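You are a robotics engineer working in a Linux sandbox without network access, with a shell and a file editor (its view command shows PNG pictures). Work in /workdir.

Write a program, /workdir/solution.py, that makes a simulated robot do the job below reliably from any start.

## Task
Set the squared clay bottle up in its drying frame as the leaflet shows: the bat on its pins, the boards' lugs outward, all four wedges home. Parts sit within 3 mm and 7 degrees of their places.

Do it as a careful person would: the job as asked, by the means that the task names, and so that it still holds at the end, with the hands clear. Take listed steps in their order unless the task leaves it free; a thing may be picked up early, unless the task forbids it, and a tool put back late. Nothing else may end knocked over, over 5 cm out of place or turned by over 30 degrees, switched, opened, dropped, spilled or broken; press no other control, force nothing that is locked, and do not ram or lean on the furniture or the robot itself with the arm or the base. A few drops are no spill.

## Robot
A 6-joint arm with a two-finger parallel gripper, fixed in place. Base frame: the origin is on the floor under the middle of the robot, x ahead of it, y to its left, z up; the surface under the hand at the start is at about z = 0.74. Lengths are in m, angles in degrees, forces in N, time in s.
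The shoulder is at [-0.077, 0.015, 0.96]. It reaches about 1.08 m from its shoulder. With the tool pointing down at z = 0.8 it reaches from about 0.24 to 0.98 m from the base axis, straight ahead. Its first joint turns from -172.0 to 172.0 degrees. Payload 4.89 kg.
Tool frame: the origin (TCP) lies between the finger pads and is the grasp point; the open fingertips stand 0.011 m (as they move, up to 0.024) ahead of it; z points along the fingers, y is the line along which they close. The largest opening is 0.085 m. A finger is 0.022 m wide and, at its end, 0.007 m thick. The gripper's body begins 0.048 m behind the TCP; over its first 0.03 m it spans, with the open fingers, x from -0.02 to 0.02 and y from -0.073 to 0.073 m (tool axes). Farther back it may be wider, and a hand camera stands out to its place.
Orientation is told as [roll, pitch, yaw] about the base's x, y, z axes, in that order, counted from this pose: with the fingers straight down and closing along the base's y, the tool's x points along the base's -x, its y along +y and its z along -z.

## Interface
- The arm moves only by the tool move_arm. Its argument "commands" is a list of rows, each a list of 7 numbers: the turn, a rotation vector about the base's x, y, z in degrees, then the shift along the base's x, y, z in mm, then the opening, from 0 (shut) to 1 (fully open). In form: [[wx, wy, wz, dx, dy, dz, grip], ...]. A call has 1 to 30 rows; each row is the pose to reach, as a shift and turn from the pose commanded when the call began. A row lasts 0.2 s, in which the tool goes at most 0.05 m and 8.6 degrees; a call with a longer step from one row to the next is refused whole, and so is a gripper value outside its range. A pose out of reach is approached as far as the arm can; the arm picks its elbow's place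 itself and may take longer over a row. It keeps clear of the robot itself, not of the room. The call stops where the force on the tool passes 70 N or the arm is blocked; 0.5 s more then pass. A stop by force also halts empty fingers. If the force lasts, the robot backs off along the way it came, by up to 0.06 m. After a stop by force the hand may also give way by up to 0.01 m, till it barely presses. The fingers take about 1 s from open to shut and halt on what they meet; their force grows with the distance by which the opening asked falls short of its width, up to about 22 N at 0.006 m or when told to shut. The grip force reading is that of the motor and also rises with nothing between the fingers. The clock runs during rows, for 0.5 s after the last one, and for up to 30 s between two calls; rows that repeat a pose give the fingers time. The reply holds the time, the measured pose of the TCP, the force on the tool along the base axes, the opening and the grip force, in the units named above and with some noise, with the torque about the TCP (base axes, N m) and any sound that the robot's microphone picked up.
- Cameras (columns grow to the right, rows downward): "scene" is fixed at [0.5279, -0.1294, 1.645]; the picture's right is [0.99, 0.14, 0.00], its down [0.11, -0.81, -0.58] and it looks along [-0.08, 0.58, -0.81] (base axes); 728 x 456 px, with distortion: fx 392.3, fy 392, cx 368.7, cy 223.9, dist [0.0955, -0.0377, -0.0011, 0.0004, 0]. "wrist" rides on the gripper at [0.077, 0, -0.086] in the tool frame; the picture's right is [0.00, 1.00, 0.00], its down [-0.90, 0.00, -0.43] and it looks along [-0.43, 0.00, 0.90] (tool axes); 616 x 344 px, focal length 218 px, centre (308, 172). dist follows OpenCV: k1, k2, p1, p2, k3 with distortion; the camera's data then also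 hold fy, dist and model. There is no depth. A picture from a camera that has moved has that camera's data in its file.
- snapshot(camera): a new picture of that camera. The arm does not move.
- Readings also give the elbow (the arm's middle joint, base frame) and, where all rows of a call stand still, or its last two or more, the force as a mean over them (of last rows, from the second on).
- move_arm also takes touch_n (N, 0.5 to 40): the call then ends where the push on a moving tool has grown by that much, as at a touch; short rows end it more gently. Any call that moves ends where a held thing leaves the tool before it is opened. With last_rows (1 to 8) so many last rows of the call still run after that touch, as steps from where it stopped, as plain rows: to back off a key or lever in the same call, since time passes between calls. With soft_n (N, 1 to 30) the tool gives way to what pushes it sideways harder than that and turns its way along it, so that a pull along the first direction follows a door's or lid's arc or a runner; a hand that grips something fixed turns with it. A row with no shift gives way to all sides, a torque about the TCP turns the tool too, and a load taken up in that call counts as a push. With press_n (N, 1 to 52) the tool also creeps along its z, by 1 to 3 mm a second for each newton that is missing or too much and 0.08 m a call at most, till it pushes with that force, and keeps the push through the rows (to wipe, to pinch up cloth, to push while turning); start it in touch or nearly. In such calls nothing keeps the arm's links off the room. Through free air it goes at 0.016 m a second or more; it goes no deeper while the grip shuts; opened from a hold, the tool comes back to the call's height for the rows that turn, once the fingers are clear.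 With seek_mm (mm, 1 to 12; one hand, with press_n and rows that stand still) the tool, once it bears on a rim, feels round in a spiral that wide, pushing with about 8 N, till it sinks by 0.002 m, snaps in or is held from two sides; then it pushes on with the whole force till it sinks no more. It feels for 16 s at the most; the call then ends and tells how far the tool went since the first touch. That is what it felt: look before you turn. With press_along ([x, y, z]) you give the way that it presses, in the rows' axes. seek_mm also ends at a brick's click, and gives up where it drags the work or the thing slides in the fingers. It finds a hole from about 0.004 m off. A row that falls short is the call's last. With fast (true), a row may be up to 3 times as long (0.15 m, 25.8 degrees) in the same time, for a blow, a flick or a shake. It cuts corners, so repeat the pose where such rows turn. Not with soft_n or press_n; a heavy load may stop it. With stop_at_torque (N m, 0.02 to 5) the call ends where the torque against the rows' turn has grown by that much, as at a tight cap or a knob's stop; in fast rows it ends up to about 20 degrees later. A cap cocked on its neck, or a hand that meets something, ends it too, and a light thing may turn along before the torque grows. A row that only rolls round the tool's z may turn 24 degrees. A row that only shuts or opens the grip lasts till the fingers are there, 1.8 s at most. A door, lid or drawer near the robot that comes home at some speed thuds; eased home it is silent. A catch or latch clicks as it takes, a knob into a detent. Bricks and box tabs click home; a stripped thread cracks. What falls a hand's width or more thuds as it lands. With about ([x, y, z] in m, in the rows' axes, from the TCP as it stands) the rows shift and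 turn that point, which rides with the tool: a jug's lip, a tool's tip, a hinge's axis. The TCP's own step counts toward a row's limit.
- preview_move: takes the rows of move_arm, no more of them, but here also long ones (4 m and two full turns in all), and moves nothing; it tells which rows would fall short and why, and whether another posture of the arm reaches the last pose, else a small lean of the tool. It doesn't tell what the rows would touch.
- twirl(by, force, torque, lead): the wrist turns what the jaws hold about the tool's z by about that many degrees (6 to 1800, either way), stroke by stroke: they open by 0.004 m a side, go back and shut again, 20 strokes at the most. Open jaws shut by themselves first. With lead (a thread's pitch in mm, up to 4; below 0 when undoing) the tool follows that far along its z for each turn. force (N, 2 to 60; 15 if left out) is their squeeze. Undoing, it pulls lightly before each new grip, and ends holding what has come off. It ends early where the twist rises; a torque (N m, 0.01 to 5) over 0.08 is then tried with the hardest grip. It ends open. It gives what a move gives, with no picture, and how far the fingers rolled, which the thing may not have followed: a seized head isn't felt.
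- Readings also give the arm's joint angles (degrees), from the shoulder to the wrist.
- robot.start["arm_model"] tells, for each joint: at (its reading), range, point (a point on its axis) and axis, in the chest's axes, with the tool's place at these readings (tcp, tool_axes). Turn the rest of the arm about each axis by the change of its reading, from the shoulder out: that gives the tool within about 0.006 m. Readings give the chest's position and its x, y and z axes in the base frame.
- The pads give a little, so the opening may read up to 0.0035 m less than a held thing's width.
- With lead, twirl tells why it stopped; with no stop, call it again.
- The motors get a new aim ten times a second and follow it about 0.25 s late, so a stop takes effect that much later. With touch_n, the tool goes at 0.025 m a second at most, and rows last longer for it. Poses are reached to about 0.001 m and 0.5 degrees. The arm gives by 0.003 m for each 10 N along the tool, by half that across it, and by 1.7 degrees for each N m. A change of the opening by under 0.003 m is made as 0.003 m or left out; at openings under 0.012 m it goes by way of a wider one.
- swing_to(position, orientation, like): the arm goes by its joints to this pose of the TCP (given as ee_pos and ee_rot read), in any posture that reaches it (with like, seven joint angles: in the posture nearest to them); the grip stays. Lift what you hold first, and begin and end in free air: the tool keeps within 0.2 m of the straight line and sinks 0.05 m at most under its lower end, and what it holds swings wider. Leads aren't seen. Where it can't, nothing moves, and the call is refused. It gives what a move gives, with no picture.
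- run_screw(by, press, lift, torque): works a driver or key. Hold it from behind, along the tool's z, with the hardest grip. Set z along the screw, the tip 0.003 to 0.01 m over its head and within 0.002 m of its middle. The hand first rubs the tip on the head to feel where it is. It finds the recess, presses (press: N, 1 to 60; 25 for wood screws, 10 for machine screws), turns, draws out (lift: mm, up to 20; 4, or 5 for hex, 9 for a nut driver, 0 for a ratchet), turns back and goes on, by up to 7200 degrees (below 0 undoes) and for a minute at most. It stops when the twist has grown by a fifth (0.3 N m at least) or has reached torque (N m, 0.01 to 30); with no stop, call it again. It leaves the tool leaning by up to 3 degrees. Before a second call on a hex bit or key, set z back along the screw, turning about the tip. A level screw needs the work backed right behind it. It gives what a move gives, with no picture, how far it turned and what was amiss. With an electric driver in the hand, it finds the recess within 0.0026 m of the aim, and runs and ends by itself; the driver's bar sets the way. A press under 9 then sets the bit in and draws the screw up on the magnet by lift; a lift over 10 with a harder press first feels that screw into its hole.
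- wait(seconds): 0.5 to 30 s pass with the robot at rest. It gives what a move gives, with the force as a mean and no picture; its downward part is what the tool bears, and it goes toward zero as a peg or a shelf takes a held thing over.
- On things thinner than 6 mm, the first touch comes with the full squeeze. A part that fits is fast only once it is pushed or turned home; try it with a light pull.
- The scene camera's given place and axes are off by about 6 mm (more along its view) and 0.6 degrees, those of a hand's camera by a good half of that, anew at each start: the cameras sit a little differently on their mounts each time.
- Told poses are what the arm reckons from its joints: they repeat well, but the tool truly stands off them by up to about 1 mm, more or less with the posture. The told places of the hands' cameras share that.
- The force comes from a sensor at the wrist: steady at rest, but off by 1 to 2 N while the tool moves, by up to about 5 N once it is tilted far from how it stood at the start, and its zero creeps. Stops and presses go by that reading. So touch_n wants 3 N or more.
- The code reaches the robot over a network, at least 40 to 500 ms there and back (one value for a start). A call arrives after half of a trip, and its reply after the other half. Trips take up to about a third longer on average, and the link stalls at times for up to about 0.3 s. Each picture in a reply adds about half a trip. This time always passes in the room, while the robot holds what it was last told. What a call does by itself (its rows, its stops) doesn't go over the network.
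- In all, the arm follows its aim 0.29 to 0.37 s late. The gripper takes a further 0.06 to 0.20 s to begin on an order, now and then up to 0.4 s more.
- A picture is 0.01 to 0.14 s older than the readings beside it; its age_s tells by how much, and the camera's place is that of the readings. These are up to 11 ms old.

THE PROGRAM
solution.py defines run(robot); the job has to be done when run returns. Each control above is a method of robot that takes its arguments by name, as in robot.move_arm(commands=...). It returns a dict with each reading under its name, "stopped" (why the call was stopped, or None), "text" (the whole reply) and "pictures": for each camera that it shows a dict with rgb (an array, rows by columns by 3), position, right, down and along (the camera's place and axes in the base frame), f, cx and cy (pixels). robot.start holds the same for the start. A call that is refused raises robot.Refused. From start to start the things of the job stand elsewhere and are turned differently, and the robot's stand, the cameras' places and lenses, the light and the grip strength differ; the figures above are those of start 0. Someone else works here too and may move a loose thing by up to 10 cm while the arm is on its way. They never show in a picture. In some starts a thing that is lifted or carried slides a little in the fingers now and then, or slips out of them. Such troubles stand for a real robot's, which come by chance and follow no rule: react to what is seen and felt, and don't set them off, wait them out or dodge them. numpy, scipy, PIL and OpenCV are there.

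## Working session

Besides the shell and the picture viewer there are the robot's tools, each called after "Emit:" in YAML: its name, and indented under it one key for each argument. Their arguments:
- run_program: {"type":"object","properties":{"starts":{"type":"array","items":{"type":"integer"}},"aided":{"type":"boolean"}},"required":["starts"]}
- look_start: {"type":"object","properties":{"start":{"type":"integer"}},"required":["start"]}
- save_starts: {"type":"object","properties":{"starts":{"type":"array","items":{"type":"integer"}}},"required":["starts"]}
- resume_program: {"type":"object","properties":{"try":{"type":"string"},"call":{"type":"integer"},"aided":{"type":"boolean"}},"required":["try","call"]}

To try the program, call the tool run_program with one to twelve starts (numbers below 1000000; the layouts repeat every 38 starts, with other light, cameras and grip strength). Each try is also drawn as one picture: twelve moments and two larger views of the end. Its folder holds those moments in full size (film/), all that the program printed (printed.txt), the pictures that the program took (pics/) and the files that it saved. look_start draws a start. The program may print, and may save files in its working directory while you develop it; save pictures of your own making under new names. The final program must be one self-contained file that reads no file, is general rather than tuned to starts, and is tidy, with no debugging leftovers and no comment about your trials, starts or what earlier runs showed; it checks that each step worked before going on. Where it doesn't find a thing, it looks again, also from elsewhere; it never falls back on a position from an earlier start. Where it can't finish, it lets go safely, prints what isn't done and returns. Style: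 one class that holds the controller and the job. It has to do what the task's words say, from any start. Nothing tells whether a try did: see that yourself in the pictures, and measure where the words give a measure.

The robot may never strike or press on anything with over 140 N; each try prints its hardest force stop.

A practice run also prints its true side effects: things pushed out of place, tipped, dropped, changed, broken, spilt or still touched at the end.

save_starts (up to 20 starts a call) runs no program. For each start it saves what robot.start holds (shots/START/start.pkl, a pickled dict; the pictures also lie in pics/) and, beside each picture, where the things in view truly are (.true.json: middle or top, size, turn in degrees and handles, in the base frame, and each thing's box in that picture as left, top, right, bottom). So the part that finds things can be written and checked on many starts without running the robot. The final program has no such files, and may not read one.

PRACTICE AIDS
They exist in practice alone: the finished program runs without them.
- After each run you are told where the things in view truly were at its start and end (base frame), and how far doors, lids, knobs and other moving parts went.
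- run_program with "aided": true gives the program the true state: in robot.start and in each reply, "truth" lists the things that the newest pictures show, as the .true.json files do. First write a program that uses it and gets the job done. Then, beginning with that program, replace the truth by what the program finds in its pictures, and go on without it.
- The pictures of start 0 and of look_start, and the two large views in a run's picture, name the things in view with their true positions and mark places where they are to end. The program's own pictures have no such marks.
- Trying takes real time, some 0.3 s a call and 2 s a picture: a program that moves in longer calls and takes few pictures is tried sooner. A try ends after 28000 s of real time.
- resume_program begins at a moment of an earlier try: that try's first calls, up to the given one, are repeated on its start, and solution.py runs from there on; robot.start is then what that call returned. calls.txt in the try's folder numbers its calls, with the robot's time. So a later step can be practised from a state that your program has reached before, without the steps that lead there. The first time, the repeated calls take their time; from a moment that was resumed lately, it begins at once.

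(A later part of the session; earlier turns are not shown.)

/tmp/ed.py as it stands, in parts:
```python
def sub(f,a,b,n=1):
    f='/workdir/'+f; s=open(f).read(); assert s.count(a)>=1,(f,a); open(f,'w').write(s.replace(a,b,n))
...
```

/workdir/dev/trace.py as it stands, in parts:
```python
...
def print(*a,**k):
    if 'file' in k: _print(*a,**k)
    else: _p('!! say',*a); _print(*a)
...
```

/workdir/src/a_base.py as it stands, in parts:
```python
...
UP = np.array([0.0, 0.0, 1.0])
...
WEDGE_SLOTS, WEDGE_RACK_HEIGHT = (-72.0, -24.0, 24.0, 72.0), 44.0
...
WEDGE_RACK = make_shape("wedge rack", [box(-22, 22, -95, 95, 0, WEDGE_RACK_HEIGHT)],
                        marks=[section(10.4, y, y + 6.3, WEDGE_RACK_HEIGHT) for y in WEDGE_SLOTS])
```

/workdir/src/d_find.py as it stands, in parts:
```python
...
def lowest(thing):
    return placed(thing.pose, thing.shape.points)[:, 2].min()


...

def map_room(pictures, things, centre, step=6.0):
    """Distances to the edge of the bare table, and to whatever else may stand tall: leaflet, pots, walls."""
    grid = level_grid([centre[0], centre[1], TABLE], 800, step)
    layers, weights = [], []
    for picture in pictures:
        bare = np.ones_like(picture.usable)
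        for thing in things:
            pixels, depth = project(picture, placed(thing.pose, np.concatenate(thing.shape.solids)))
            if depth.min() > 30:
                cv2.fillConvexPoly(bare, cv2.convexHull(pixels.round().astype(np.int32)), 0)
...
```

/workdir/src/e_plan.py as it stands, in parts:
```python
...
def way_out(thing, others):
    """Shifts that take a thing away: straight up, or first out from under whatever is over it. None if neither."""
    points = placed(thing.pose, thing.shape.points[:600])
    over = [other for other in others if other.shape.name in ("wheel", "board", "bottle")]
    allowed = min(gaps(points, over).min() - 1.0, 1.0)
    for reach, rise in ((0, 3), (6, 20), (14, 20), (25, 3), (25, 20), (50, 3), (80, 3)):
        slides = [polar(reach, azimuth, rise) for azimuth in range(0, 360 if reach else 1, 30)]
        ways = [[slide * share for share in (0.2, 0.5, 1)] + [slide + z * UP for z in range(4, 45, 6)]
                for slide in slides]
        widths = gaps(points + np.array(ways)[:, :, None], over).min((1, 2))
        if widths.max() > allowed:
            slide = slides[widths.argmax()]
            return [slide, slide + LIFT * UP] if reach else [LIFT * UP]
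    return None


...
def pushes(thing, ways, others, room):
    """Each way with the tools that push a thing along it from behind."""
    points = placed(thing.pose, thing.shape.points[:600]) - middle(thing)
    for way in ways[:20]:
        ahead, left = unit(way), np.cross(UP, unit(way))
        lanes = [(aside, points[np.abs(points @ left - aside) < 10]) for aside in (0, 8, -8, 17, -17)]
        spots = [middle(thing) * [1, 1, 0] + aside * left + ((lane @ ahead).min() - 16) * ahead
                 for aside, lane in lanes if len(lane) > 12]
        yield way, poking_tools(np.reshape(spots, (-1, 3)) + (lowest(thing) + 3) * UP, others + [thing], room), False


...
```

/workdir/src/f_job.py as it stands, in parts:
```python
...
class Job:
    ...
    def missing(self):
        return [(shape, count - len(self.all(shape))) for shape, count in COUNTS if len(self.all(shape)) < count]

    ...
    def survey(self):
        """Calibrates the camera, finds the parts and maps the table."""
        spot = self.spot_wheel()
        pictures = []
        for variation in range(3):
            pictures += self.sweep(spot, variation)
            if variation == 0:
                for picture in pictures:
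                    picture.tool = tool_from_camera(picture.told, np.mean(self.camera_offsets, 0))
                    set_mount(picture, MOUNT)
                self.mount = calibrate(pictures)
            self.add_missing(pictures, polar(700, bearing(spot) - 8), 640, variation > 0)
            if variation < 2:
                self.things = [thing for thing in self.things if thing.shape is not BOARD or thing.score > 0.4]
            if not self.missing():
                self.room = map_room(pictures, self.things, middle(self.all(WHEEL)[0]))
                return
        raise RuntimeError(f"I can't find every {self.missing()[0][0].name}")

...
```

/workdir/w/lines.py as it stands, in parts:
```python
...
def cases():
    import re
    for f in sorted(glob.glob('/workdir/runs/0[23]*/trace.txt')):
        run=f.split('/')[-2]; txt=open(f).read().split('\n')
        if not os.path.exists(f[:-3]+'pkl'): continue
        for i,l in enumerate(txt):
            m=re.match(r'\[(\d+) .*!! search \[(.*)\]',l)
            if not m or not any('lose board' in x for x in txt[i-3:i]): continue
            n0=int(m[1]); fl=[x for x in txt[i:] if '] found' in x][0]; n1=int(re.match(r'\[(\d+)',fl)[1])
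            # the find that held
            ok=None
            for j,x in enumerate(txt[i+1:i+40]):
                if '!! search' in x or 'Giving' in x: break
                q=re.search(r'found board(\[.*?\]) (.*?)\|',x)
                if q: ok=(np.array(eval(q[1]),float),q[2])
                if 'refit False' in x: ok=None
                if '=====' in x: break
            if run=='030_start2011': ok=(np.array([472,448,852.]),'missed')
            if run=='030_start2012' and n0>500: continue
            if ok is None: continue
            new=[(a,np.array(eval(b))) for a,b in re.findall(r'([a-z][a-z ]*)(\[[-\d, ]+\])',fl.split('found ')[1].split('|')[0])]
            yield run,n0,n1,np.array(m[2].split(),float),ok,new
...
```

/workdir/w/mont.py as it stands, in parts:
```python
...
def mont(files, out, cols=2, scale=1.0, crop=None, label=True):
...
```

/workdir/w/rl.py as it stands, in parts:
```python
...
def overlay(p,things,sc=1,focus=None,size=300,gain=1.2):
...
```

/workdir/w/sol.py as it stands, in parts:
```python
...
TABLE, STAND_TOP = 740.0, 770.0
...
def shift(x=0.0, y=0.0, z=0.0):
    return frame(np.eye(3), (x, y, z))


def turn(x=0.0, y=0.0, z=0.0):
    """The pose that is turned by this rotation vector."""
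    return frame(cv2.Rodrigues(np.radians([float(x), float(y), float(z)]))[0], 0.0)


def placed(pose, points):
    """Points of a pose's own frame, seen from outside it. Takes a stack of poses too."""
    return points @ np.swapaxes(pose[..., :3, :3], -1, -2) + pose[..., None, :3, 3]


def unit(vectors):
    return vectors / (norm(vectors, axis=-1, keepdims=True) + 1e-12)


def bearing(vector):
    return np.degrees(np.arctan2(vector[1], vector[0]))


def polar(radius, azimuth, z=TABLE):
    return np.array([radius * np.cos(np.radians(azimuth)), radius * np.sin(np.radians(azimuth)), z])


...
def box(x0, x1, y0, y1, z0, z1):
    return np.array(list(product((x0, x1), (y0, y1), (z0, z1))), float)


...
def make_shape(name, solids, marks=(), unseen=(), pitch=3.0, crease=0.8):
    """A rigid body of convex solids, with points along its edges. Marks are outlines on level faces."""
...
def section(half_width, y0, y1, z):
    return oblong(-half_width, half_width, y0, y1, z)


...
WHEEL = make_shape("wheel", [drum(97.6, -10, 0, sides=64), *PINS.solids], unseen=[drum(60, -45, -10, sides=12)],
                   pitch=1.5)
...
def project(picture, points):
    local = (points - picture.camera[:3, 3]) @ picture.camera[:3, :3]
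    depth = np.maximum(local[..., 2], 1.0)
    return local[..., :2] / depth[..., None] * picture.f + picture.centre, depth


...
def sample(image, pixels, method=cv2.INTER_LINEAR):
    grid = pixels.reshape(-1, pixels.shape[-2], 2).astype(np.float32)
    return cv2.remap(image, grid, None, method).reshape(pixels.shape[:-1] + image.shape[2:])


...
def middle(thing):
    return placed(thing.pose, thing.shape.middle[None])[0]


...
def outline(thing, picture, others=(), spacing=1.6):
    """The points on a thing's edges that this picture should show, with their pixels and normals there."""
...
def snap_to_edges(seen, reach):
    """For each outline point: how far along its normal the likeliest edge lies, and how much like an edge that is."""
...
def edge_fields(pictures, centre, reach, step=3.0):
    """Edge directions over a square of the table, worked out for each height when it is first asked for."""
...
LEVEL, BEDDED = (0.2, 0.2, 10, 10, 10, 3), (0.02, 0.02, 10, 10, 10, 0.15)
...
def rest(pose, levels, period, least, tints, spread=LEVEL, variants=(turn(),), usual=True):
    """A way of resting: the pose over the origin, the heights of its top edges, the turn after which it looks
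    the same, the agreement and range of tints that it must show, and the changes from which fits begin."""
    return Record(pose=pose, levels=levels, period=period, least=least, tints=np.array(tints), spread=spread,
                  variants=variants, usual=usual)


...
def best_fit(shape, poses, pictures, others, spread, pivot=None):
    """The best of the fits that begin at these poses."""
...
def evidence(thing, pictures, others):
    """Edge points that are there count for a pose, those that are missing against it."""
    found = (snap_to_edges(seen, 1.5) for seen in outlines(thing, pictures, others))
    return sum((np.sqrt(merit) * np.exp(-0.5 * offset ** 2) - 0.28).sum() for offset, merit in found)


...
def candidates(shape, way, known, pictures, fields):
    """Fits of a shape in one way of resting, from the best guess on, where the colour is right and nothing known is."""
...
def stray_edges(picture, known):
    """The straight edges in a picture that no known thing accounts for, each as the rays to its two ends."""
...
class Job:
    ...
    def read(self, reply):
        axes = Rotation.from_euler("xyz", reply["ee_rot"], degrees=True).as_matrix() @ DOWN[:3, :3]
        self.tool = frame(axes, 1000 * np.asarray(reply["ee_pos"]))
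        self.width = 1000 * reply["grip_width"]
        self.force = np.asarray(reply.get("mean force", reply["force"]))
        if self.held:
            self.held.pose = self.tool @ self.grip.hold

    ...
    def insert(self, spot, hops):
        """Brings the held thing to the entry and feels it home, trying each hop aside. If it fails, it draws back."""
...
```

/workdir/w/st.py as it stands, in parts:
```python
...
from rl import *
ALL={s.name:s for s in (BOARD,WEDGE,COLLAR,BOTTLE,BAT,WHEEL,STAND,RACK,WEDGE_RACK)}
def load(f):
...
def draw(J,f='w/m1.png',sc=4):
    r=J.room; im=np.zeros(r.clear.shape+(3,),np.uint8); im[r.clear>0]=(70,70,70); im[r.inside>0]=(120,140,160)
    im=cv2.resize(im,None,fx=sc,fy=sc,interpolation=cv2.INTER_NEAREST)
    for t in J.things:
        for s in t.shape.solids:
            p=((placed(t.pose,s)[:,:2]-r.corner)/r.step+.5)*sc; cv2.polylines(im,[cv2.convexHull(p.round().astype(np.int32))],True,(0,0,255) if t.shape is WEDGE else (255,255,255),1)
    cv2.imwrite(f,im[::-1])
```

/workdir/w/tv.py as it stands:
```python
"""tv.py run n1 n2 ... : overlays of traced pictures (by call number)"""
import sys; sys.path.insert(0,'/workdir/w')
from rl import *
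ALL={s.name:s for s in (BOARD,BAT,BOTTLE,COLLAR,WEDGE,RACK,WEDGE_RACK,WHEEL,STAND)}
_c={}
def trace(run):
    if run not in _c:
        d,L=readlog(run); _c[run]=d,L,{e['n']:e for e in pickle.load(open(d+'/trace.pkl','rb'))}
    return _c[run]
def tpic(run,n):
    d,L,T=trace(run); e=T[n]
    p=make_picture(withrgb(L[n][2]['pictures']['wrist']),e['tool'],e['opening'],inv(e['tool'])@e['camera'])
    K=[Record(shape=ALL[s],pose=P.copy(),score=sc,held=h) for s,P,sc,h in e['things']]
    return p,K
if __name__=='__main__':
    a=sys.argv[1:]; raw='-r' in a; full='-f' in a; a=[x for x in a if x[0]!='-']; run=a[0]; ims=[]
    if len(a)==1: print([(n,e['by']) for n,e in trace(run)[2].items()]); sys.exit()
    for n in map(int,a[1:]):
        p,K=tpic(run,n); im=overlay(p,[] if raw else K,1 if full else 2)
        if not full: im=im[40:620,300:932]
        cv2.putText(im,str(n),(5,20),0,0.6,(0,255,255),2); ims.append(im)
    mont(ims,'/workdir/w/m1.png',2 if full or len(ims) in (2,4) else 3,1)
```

```bash
cd /workdir; cat > w/t_x.py <<'E'
import sys; sys.path.insert(0,'/workdir/w')
from tv import *
D=[]
for run in ('031_start2007','029_start2002','029_start2004','029_start2001','030_start2010','031_start2013'):
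    d,L,T=trace(run); leaf=next(t for n,kw,r in L if not isinstance(r,str) for t in r.get('truth') or [] if t['name']=='leaflet')
    print(run,leaf)
    D.append((shift(*np.array(leaf['centre'][:2])*1e3,740)@turn(z=leaf['yaw']),[tpic(run,n)[0] for n in sorted(T)[:13]]))
# sweep single edges: the sheet's side edges (from the front foot up to a top point), and the top edge
def line_score(a,b):
    tot=[]
    for pose,P in D:
        for p in P:
            pts=placed(pose,np.linspace(a,b,40)); px,dep=project(p,pts)
            ok=(dep>30)&(sample(p.usable,px[None],cv2.INTER_NEAREST)[0]>0)
            if ok.sum()<4: continue
            nr=unit(np.gradient(px,axis=0))[:,::-1]*[1,-1]
            o,m=snap_to_edges(Record(picture=p,pixels=px[ok],normals=nr[ok]),1.5); tot.append(m*np.exp(-.5*(o/.8)**2))
    t=np.concatenate(tot) if tot else np.zeros(1); return t.mean(),len(t)
for y0 in (-100,-96.5,-93):
  for ty in range(-40,60,6):
    print(y0,ty,'%.2f %d'%line_score([210,y0,0],[210,ty,265]),'%.2f %d'%line_score([-210,y0,0],[-210,ty,265]),'top %.2f %d'%line_score([-210,ty,265],[210,ty,265]))
E
python w/t_x.py
```

```text
031_start2007 {'name': 'leaflet', 'centre': [0.546, 0.816, 0.873], 'size': [0.42, 0.193, 0.265], 'yaw': -44.0, 'tilt': 0, 'foot_top_z': [0.74, 1.005]}
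029_start2002 {'name': 'leaflet', 'centre': [0.609, 0.829, 0.873], 'size': [0.42, 0.193, 0.265], 'yaw': -60.0, 'tilt': 0, 'foot_top_z': [0.74, 1.005]}
029_start2004 {'name': 'leaflet', 'centre': [0.461, 0.925, 0.873], 'size': [0.42, 0.193, 0.265], 'yaw': -54.0, 'tilt': 0, 'foot_top_z': [0.74, 1.005]}
029_start2001 {'name': 'leaflet', 'centre': [0.568, 0.821, 0.873], 'size': [0.42, 0.193, 0.265], 'yaw': -48.0, 'tilt': 0, 'foot_top_z': [0.74, 1.005]}
030_start2010 {'name': 'leaflet', 'centre': [0.517, 0.92, 0.873], 'size': [0.42, 0.193, 0.265], 'yaw': -54.0, 'tilt': 0, 'foot_top_z': [0.74, 1.005]}
031_start2013 {'name': 'leaflet', 'centre': [0.539, 0.762, 0.873], 'size': [0.42, 0.193, 0.265], 'yaw': -39.0, 'tilt': 0, 'foot_top_z': [0.74, 1.005]}
-100 -40 0.12 1594 0.10 775 top 0.07 370
-100 -34 0.13 1590 0.10 776 top 0.09 357
-100 -28 0.13 1579 0.11 773 top 0.09 338
-100 -22 0.14 1573 0.12 769 top 0.13 311
-100 -16 0.15 1555 0.13 765 top 0.15 309
-100 -10 0.16 1551 0.14 762 top 0.16 298
-100 -4 0.17 1543 0.15 762 top 0.20 294
-100 2 0.19 1535 0.17 757 top 0.15 290
-100 8 0.21 1522 0.19 755 top 0.10 278
-100 14 0.23 1517 0.21 753 top 0.11 273
-100 20 0.25 1505 0.24 751 top 0.08 270
-100 26 0.29 1498 0.27 755 top 0.07 263
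-100 32 0.33 1486 0.33 749 top 0.12 255
-100 38 0.39 1474 0.42 749 top 0.21 245
-100 44 0.47 1467 0.56 748 top 0.16 236
-100 50 0.58 1459 0.73 744 top 0.29 223
-100 56 0.64 1446 0.72 742 top 0.44 209
-96.5 -40 0.15 1594 0.15 773 top 0.07 370
-96.5 -34 0.16 1588 0.16 775 top 0.09 357
-96.5 -28 0.17 1575 0.17 771 top 0.09 338
-96.5 -22 0.18 1568 0.17 769 top 0.13 311
-96.5 -16 0.19 1552 0.18 764 top 0.15 309
-96.5 -10 0.20 1549 0.20 762 top 0.16 298
-96.5 -4 0.22 1542 0.22 758 top 0.20 294
-96.5 2 0.24 1529 0.24 759 top 0.15 290
-96.5 8 0.26 1519 0.26 754 top 0.10 278
-96.5 14 0.28 1515 0.29 752 top 0.11 273
-96.5 20 0.31 1499 0.33 752 top 0.08 270
-96.5 26 0.35 1493 0.37 751 top 0.07 263
-96.5 32 0.40 1480 0.43 748 top 0.12 255
-96.5 38 0.46 1473 0.51 748 top 0.21 245
-96.5 44 0.54 1467 0.62 748 top 0.16 236
-96.5 50 0.62 1455 0.67 738 top 0.29 223
-96.5 56 0.62 1447 0.52 738 top 0.44 209
-93 -40 0.18 1592 0.17 776 top 0.07 370
-93 -34 0.19 1584 0.18 775 top 0.09 357
-93 -28 0.20 1573 0.19 772 top 0.09 338
-93 -22 0.21 1566 0.20 767 top 0.13 311
-93 -16 0.22 1550 0.21 763 top 0.15 309
-93 -10 0.23 1544 0.23 763 top 0.16 298
-93 -4 0.25 1535 0.25 759 top 0.20 294
-93 2 0.27 1527 0.26 758 top 0.15 290
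-93 8 0.29 1516 0.29 747 top 0.10 278
-93 14 0.31 1515 0.31 747 top 0.11 273
-93 20 0.35 1501 0.35 746 top 0.08 270
-93 26 0.38 1493 0.38 744 top 0.07 263
-93 32 0.43 1481 0.43 744 top 0.12 255
-93 38 0.48 1475 0.48 745 top 0.21 245
-93 44 0.54 1468 0.53 742 top 0.16 236
-93 50 0.58 1456 0.52 739 top 0.29 223
-93 56 0.53 1443 0.38 737 top 0.44 209
```

View /workdir/start0/pics/000_scene.png

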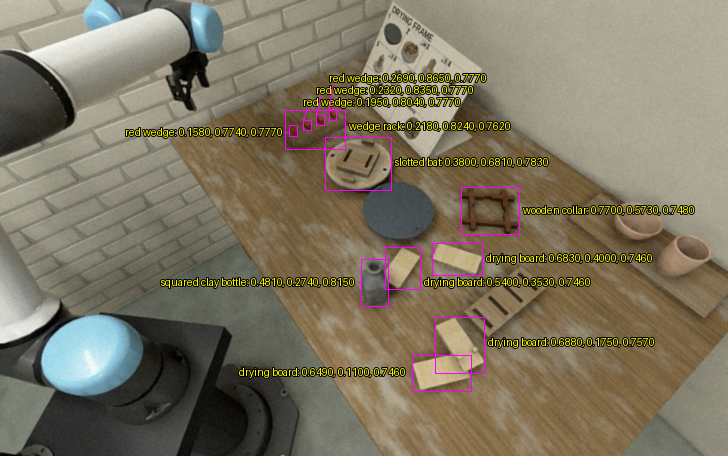

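```bash
cd /workdir; cat > w/t_x2.py <<'E'
exec(open('/workdir/w/t_x.py').read().split('for y0 in')[0])
for ty in range(52,70,3):
  for tz in (259,262,265): print(ty,tz,'top %.2f %d'%line_score([-210,ty,tz],[210,ty,tz]),end=' | ')
  print()
for y0 in (-100,-98,-96.5,-95,-93): print(y0,['%.2f'%line_score([-210,y0,z],[210,y0,z])[0] for z in (0,2,4)])
for x in (190,200,205,210): print('foot',x,'%.2f %d'%line_score([x,-80,1],[x,90,1]),'%.2f %d'%line_score([-x,-80,1],[-x,90,1]))
LEAF=make_shape('leaflet',[np.concatenate([section(210,-97,-95,1),section(210,55,57,265)]),box(-210,210,-96,96.5,0,1.5)],pitch=6)
ims=[]
for pose,P in D[:3]:
    t=Record(shape=LEAF,pose=pose); P.sort(key=lambda p:-len(outline(t,p).index))
    ims+=[overlay(p,[t],1,gain=1.0) for p in P[:3]]
mont(ims,'/workdir/w/m1.png',3,1)
E
python w/t_x2.py | tail -16
```

```text
031_start2013 {'name': 'leaflet', 'centre': [0.539, 0.762, 0.873], 'size': [0.42, 0.193, 0.265], 'yaw': -39.0, 'tilt': 0, 'foot_top_z': [0.74, 1.005]}
52 259 top 0.26 246 | 52 262 top 0.19 233 | 52 265 top 0.39 223 | 
55 259 top 0.24 244 | 55 262 top 0.17 222 | 55 265 top 0.48 212 | 
58 259 top 0.17 230 | 58 262 top 0.31 219 | 58 265 top 0.31 204 | 
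61 259 top 0.10 225 | 61 262 top 0.50 213 | 61 265 top 0.12 192 | 
64 259 top 0.26 220 | 64 262 top 0.38 204 | 64 265 top 0.03 186 | 
67 259 top 0.48 216 | 67 262 top 0.16 194 | 67 265 top 0.00 180 | 
-100 ['0.11', '0.13', '0.28']
-98 ['0.19', '0.39', '0.65']
-96.5 ['0.43', '0.69', '0.81']
-95 ['0.71', '0.81', '0.67']
-93 ['0.74', '0.54', '0.29']
foot 190 0.05 2027 0.07 1049
foot 200 0.06 2010 0.05 1040
foot 205 0.07 2010 0.05 1043
foot 210 0.50 2015 0.06 1048
```

View /workdir/w/m1.png

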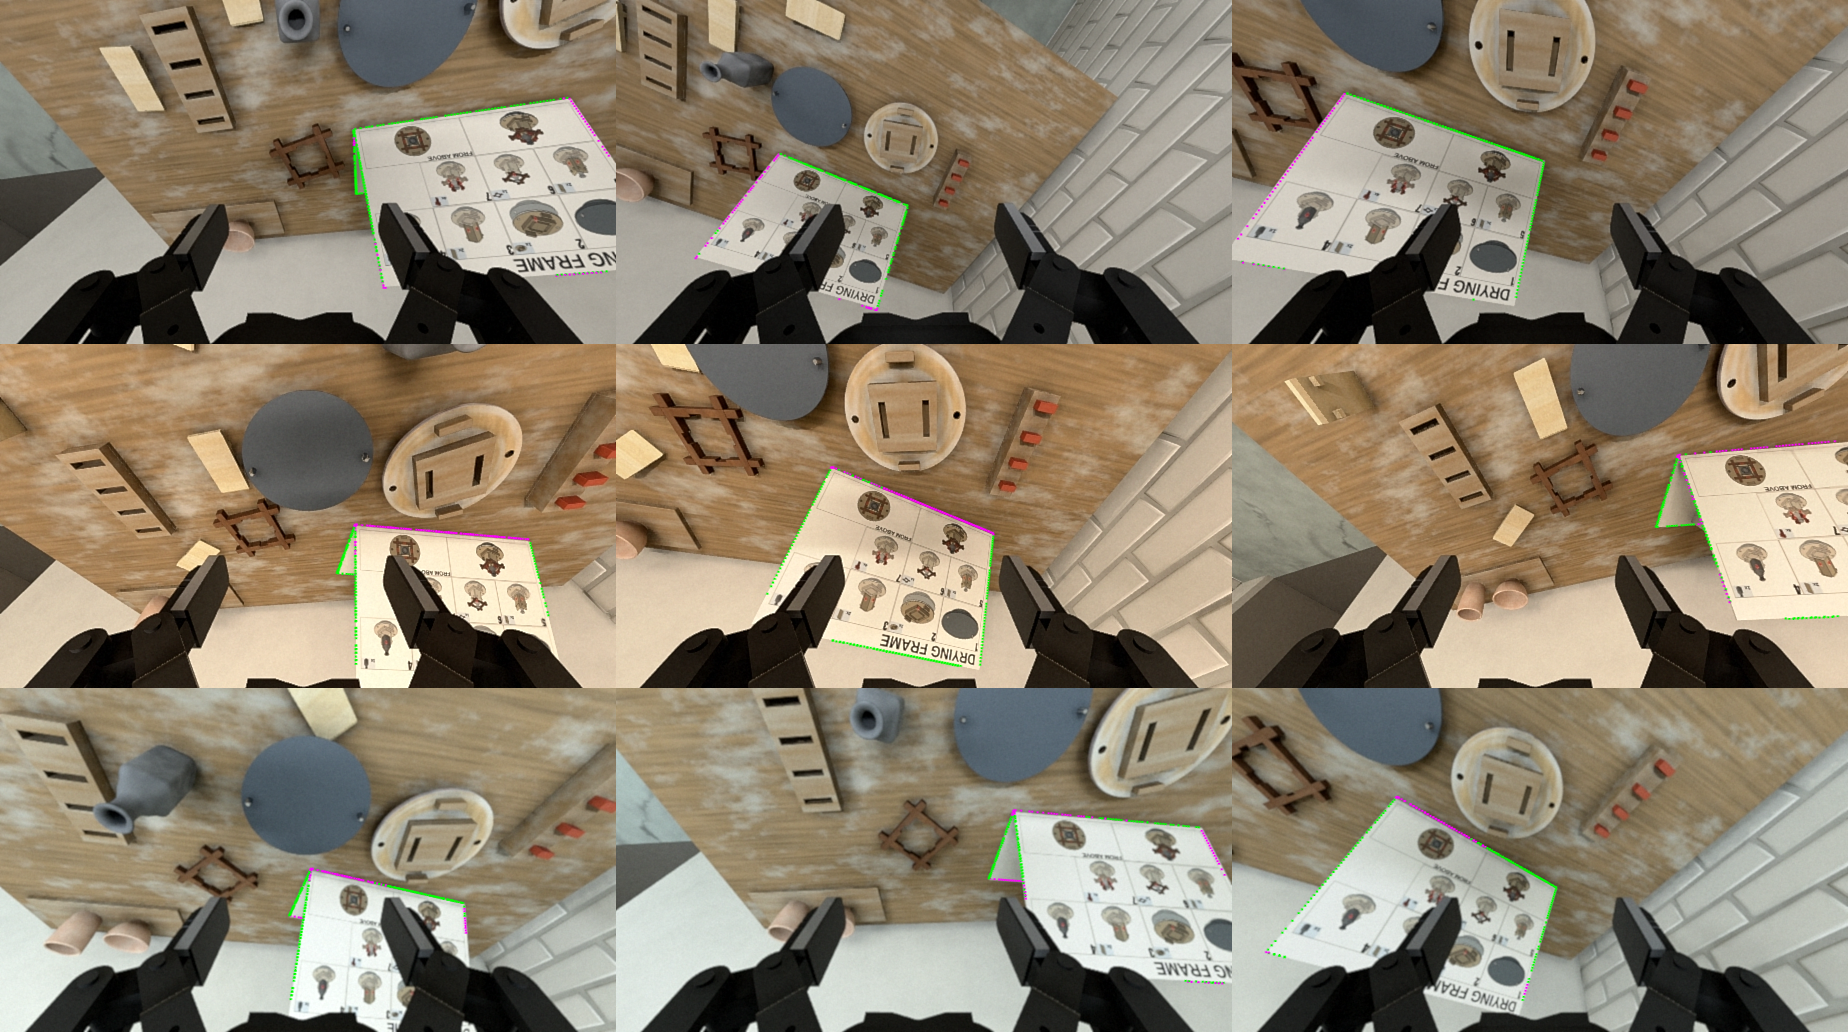

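```bash
cd /workdir; cat > w/t_leaf.py <<'E'
import sys,re; sys.path.insert(0,'/workdir/w')
from tv import *
import tv
LEAF=make_shape('leaflet',[np.concatenate([section(210,-95,96.5,0),section(210,54,56,265)])],pitch=4)
ANY=[(-9,-9,-9),(9,9,9)]
LEAF.rests=[rest(shift(z=TABLE),[740],360,0.3,ANY)]; LEAF.flips=[turn()]
for d in sys.argv[1:]:
    d=os.path.abspath(d); tv._c.clear(); _,L,T=trace(d); txt=open(d+'/trace.txt').read().split('\n')
    n1=int(re.match(r'\[(\d+)',txt[0])[1]); ns=[n for n in T if 3<n<=n1]; P=[tpic(d,n)[0] for n in ns]; K=tpic(d,ns[-1])[1]
    leaf=next((t for n,kw,r in L if not isinstance(r,str) for t in r.get('truth') or [] if t['name']=='leaflet'),None)
    t0=time.time(); F=edge_fields(P,polar(700,bearing(middle([k for k in K if k.shape is WHEEL][0]))-8),640)
    C=[t for t,w,near in islice(candidates(LEAF,LEAF.rests[0],K,P,F),8)]
    print(os.path.basename(d),leaf and (leaf['centre'][:2],leaf['yaw']),'%.1fs'%(time.time()-t0),['%.2f %s %.0f'%(t.score,t.pose[:2,3].round().astype(int),bearing(t.pose[:,0])) for t in C],flush=True)
E
python w/t_leaf.py runs/029_* runs/031_start2007
```

```text
029_start2001 ([0.568, 0.821], -48.0) 5.3s ['0.00 [155  51] 135', '0.00 [101 105] -45', '0.00 [206   0] 135', '0.33 [1147 -118] 45', '0.29 [1123 -141] 45', '0.35 [1166  -99] 45', '0.38 [1194  -71] 45', '0.00 [230 -27] -45']
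029_start2002 ([0.609, 0.829], -60.0) 5.5s ['0.41 [611 830] 120', '0.12 [439 734] -59', '0.34 [1163 -103] 45', '0.34 [1180  -87] 45', '0.00 [203  73] -45', '0.00 [182  94] -45', '0.19 [1108 -159] 45', '0.06 [1036   38] -135']
029_start2003 ([0.603, 0.98], -48.0) 5.2s ['0.22 [246 171] -45', '0.30 [328  88] -45', '0.24 [365  51] -45', '0.28 [298 119] -45', '0.47 [194 222] -45', '0.28 [278 139] -45', '0.22 [216 201] -45', '0.34 [155 263] -45']
029_start2004 ([0.461, 0.925], -54.0) 5.0s ['0.44 [462 925] 126', '0.00 [182  95] -45', '0.00 [164 113] -45', '0.00 [137 140] -45', '0.00 [116 161] -45', '0.32 [1009   27] 45', '0.00 [ 95 182] -45', '0.33 [967 -15] 45']
029_start2005 ([0.627, 0.867], -51.0) 5.2s ['0.00 [237  39] -45', '0.00 [159 117] -45', '0.00 [1098  -24] 45', '0.62 [1054  -69] 45', '0.28 [1126    3] 45', '0.00 [1080  -42] 45', '0.00 [192  84] -45', '0.00 [219  57] -45']
029_start2006 ([0.607, 0.99], -49.0) 5.4s ['0.07 [410 212] 134', '0.08 [431 192] 134', '0.09 [358 263] 133', '0.08 [318 303] 132', '0.26 [261  86] -45', '0.03 [813  35] -133', '0.00 [168 179] -45', '0.00 [213 134] -45']
031_start2007 ([0.546, 0.816], -44.0) 5.5s ['0.05 [891 127] -134', '0.04 [830  56] -131', '0.07 [916 155] -133', '0.04 [858  95] -135', '0.05 [873 108] -133', '0.00 [136 139] -45', '0.05 [779   8] -133', '0.31 [1005  -45] 45']
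```

```bash
cd /workdir; cat > w/t_leaf.py <<'E'
import sys,re; sys.path.insert(0,'/workdir/w')
from tv import *
import tv
LEAFLET=make_shape('leaflet',[np.concatenate([section(210,0,191.5,0),section(210,149,151,265)])],pitch=4)
def find_leaflet(pictures, known):
    poses = []
    for picture in pictures:
        eye, rays = picture.camera[:3, 3], stray_edges(picture, known)
        for ends in eye + rays * (TABLE - eye[2]) / rays[..., 2:]:
            if 150 < norm(ends[1] - ends[0]) < 440 and norm(ends[:, :2], axis=1).max() < 1200:
                ends = ends if np.cross(ends[0], ends[1])[2] < 0 else ends[::-1]
                along = turn(z=bearing(ends[1] - ends[0]))
                poses += [shift(*end) @ along @ shift(x) for end, x in zip(ends, (210, -210))]
    trials=[Record(shape=LEAFLET, pose=pose) for pose in poses]
    trials.sort(key=lambda t:-evidence(t,pictures,known))
    out=[]
    for t in trials[:4]:
        b=best_fit(LEAFLET,[t.pose],pictures,known,BEDDED); b.ev=evidence(b,pictures,known); out.append(b)
    return len(trials),out
for d in sys.argv[1:]:
    d=os.path.abspath(d); tv._c.clear(); _,L,T=trace(d); txt=open(d+'/trace.txt').read().split('\n')
    n1=int(re.match(r'\[(\d+)',txt[0])[1]); ns=[n for n in T if 3<n<=n1]; P=[tpic(d,n)[0] for n in ns]; K=tpic(d,ns[-1])[1]
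    leaf=next((t for n,kw,r in L if not isinstance(r,str) for t in r.get('truth') or [] if t['name']=='leaflet'),None)
    t0=time.time(); n,C=find_leaflet(P,K)
    print(os.path.basename(d),leaf and (leaf['centre'][:2],leaf['yaw']),n,'%.1fs'%(time.time()-t0),['%.2f/%.0f %s %.0f'%(t.score,t.ev,middle(t)[:2].round().astype(int),bearing(t.pose[:,0])) for t in C],flush=True)
E
python w/t_leaf.py runs/029_* runs/030_* runs/031_start201[34]
```

```text
029_start2001 ([0.568, 0.821], -48.0) 114 2.0s ['0.62/713 [569 821] -48', '0.62/713 [569 821] -48', '0.62/713 [569 821] -48', '0.62/713 [569 821] -48']
029_start2002 ([0.609, 0.829], -60.0) 164 2.4s ['0.65/941 [611 830] -60', '0.65/941 [611 830] -60', '0.65/941 [611 830] -60', '0.65/941 [611 830] -60']
029_start2003 ([0.603, 0.98], -48.0) 94 1.5s ['0.68/498 [604 981] -48', '0.68/498 [604 981] -48', '0.36/123 [ 992 -131] -135', '0.37/111 [ 947 -176] -135']
029_start2004 ([0.461, 0.925], -54.0) 100 1.8s ['0.65/746 [462 926] -54', '0.65/746 [462 926] -54', '0.48/146 [952 -30] -135', '0.53/151 [904 -78] -135']
029_start2005 ([0.627, 0.867], -51.0) 122 2.0s ['0.73/722 [628 867] -51', '0.73/722 [628 867] -51', '0.73/722 [628 867] -51', '0.73/722 [628 867] -51']
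029_start2006 ([0.607, 0.99], -49.0) 106 1.8s ['0.68/535 [608 992] -49', '0.68/535 [608 992] -49', '0.68/535 [608 992] -49', '0.68/535 [608 992] -49']
030_start2007 ([0.546, 0.816], -44.0) 108 2.1s ['0.68/804 [547 817] -44', '0.68/804 [547 817] -44', '0.68/804 [547 817] -44', '0.68/804 [547 817] -44']
030_start2008 ([0.682, 0.781], -49.0) 106 1.9s ['0.76/760 [682 783] -49', '0.76/759 [682 783] -49', '0.76/759 [682 783] -49', '0.76/759 [682 783] -49']
030_start2009 ([0.557, 0.868], -41.0) 84 1.6s ['0.68/798 [558 869] -40', '0.68/798 [558 869] -40', '0.68/798 [558 869] -40', '0.68/798 [558 869] -40']
030_start2010 ([0.517, 0.92], -54.0) 94 1.8s ['0.66/751 [518 921] -54', '0.66/751 [518 921] -54', '0.66/751 [518 921] -54', '0.66/751 [518 921] -54']
030_start2011 ([0.557, 0.9], -39.0) 120 1.9s ['0.70/660 [559 903] -40', '0.70/660 [559 903] -40', '0.70/660 [559 903] -40', '0.70/660 [559 903] -40']
030_start2012 ([0.633, 0.865], -35.0) 154 2.1s ['0.70/671 [634 867] -35', '0.70/671 [634 867] -35', '0.70/671 [634 867] -35', '0.70/671 [634 867] -35']
031_start2013 ([0.539, 0.762], -39.0) 128 2.1s ['0.66/841 [539 764] -39', '0.66/841 [539 764] -39', '0.66/841 [539 764] -39', '0.66/841 [539 764] -39']
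031_start2014 ([0.52, 0.968], -49.0) 98 1.7s ['0.68/675 [521 969] -49', '0.68/675 [521 969] -49', '0.68/675 [521 969] -49', '0.49/169 [ 954 -168] -135']
```

```bash
cd /workdir; cat w/ed.py; cp -r src w/src_031; python - <<'E'
import sys; sys.path.insert(0,'w')
from ed import *
sub('src/a_base.py','''                        marks=[section(10.4, y, y + 6.3, WEDGE_RACK_HEIGHT) for y in WEDGE_SLOTS])
''','''                        marks=[section(10.4, y, y + 6.3, WEDGE_RACK_HEIGHT) for y in WEDGE_SLOTS])
# The leaflet leans back from its lower edge, whose middle is its origin.
LEAFLET = make_shape("leaflet", [np.concatenate([section(210, 0, 191.5, 0), section(210, 149, 151, 265)])], pitch=4.0)
''')
sub('src/d_find.py','''def map_room(pictures, things, centre, step=6.0):
    """Distances to the edge of the bare table, and to whatever else may stand tall: leaflet, pots, walls."""''',
'''def find_leaflet(pictures, known):
    """The leaflet, in a list, if a long straight edge on the table proves to be its lower one."""
    trials = []
    for picture in pictures:
        eye, rays = picture.camera[:3, 3], stray_edges(picture, known)
        for ends in eye + rays * (TABLE - eye[2]) / rays[..., 2:]:
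            if 150 < norm(ends[1] - ends[0]) < 440:
                left, right = ends if np.cross(*ends)[2] < 0 else ends[::-1]
                trials += [Record(shape=LEAFLET, pose=shift(*end) @ turn(z=bearing(right - left)) @ shift(x))
                           for end, x in ((left, 210), (right, -210))]
    trials = sorted(trials, key=lambda trial: -evidence(trial, pictures, known))[:1]
    fits = [best_fit(LEAFLET, [trial.pose], pictures, known, BEDDED) for trial in trials]
    return [leaflet for leaflet in fits if evidence(leaflet, pictures, known) > 280]


def map_room(pictures, things, centre, step=6.0):
    """Distances to the edge of the bare table, and to whatever else may stand tall on or round it."""''')
sub('src/f_job.py','''            if not self.missing():
                self.room = map_room(''','''            if not self.missing():
                self.things += find_leaflet(pictures, self.things)
                self.room = map_room(''')
sub('src/e_plan.py','''    points = placed(thing.pose, thing.shape.points[:600]) - middle(thing)
    for way in ways[:20]:
        ahead, left = unit(way), np.cross(UP, unit(way))
        lanes = [(aside, points[np.abs(points @ left - aside) < 10]) for aside in (0, 8, -8, 17, -17)]
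        spots = [middle(thing) * [1, 1, 0] + aside * left + ((lane @ ahead).min() - 16) * ahead
                 for aside, lane in lanes if len(lane) > 12]
''','''    points = placed(thing.pose, thing.shape.points[:600])
    bulk = points[points[:, 2] > lowest(thing) + 7].mean(0)
    points -= bulk
    for way in ways[:20]:
        ahead, left = unit(way), np.cross(UP, unit(way))
        lanes = [(aside, points[np.abs(points @ left - aside) < 10]) for aside in (0, 7, -7, 14, -14)]
        spots = [bulk * [1, 1, 0] + aside * left + ((lane @ ahead).min() - 16) * ahead
                 for aside, lane in lanes if (lane[:, 2] + bulk[2] > lowest(thing) + 7).sum() > 12]
''')
E
sed -i 's/WHEEL,STAND,RACK,WEDGE_RACK)}/WHEEL,STAND,RACK,WEDGE_RACK,LEAFLET)}/' w/st.py; sed -i 's/WEDGE_RACK,WHEEL,STAND)}/WEDGE_RACK,WHEEL,STAND,LEAFLET)}/' w/tv.py; grep -n "ALL *=" w/*.py; python build.py log trace
cat > w/t_leaf.py <<'E'
import sys,re; sys.path.insert(0,'/workdir/w')
from tv import *
import tv, st
ims=[]
for d in sys.argv[1:]:
    d=os.path.abspath(d); tv._c.clear(); _,L,T=trace(d); txt=open(d+'/trace.txt').read().split('\n')
    n1=int(re.match(r'\[(\d+)',txt[0])[1]); ns=[n for n in T if 3<n<=n1]; P=[tpic(d,n)[0] for n in ns]; K=tpic(d,ns[-1])[1]
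    C=find_leaflet(P,K)
    print(os.path.basename(d),['%.2f/%.0f %s %.0f'%(t.score,evidence(t,P,K),middle(t)[:2].round().astype(int),bearing(t.pose[:,0])) for t in C],flush=True)
    J=Record(things=K+C,room=map_room(P,K+C,middle([k for k in K if k.shape is WHEEL][0]))); st.draw(J,'/tmp/x.png',1); ims.append(cv2.imread('/tmp/x.png'))
mont(ims,'/workdir/w/m1.png',7,1)
E
python w/t_leaf.py $(for s in $(seq 0 37); do ls -d runs/0[12]*_start$s | while read d; do [ -f $d/trace.pkl ] && echo $d; done | tail -1; done) 2>&1 | tr '\n' ' '
```

```text
def sub(f,a,b,n=1):
    f='/workdir/'+f; s=open(f).read(); assert s.count(a)>=1,(f,a); open(f,'w').write(s.replace(a,b,n))
def cut(f,a,b,new):
    """replace from the start of a up to (not including) b"""
    f='/workdir/'+f; s=open(f).read(); i=s.index(a); j=s.index(b,i+len(a)) if b else len(s); open(f,'w').write(s[:i]+new+s[j:])
w/st.py:3:ALL={s.name:s for s in (BOARD,WEDGE,COLLAR,BOTTLE,BAT,WHEEL,STAND,RACK,WEDGE_RACK,LEAFLET)}
w/t_search.py:4:ALL={s.name:s for s in (BOARD,WEDGE,COLLAR,BOTTLE,BAT,WHEEL,STAND,RACK,WEDGE_RACK)}
w/tv.py:4:ALL={s.name:s for s in (BOARD,BAT,BOTTLE,COLLAR,WEDGE,RACK,WEDGE_RACK,WHEEL,STAND,LEAFLET)}
2092 lines
023_start0 ['0.67/678 [520 971] -49'] 020_start1 ['0.73/748 [524 899] -35'] 019_start2 ['0.76/650 [678 836] -45'] 020_start3 ['0.71/1043 [556 806] -43'] 019_start4 ['0.74/705 [561 886] -40'] 020_start5 ['0.64/769 [507 939] -49'] 019_start6 ['0.68/608 [590 933] -58'] 024_start7 ['0.68/929 [522 809] -46'] 020_start8 ['0.68/588 [641 907] -50'] 019_start9 ['0.62/785 [940 221] -92'] 020_start10 ['0.63/847 [943 224] -90'] 019_start11 ['0.72/713 [742 810] -45'] 020_start12 ['0.55/592 [508 957] -52'] 023_start13 ['0.69/693 [517 955] -45'] 018_start14 ['0.67/946 [627 758] -48'] 023_start15 ['0.66/775 [510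 907] -56'] 021_start16 ['0.71/752 [537 870] -38'] 021_start17 ['0.68/809 [954 195] -86'] 023_start18 ['0.66/525 [ 494 1034] -45'] 021_start19 ['0.65/742 [613 888] -58'] 021_start20 ['0.61/810 [398 891] -51'] 021_start21 ['0.74/772 [577 852] -46'] 023_start22 ['0.67/817 [485 933] -47'] 024_start23 ['0.77/768 [566 925] -42'] 018_start24 ['0.68/670 [643 900] -54'] 024_start25 ['0.65/571 [567 822] -48'] 026_start26 ['0.64/786 [610 831] -60'] 024_start27 ['0.68/539 [605 982] -48'] 026_start28 ['0.64/737 [461 927] -54'] 025_start29 ['0.71/694 [628 867] -51'] 018_start30 ['0.70/602 [607 992] -49'] 025_start31 ['0.68/892 [546 817] -44'] 026_start32 ['0.71/695 [685 782] -49'] 025_start33 ['0.68/806 [557 869] -40'] 025_start34 ['0.66/800 [519 921] -54'] 026_start35 ['0.75/740 [559 902] -40'] 026_start36 ['0.73/502 [633 868] -35'] 026_start37 ['0.66/888 [540 763] -39'] 
```

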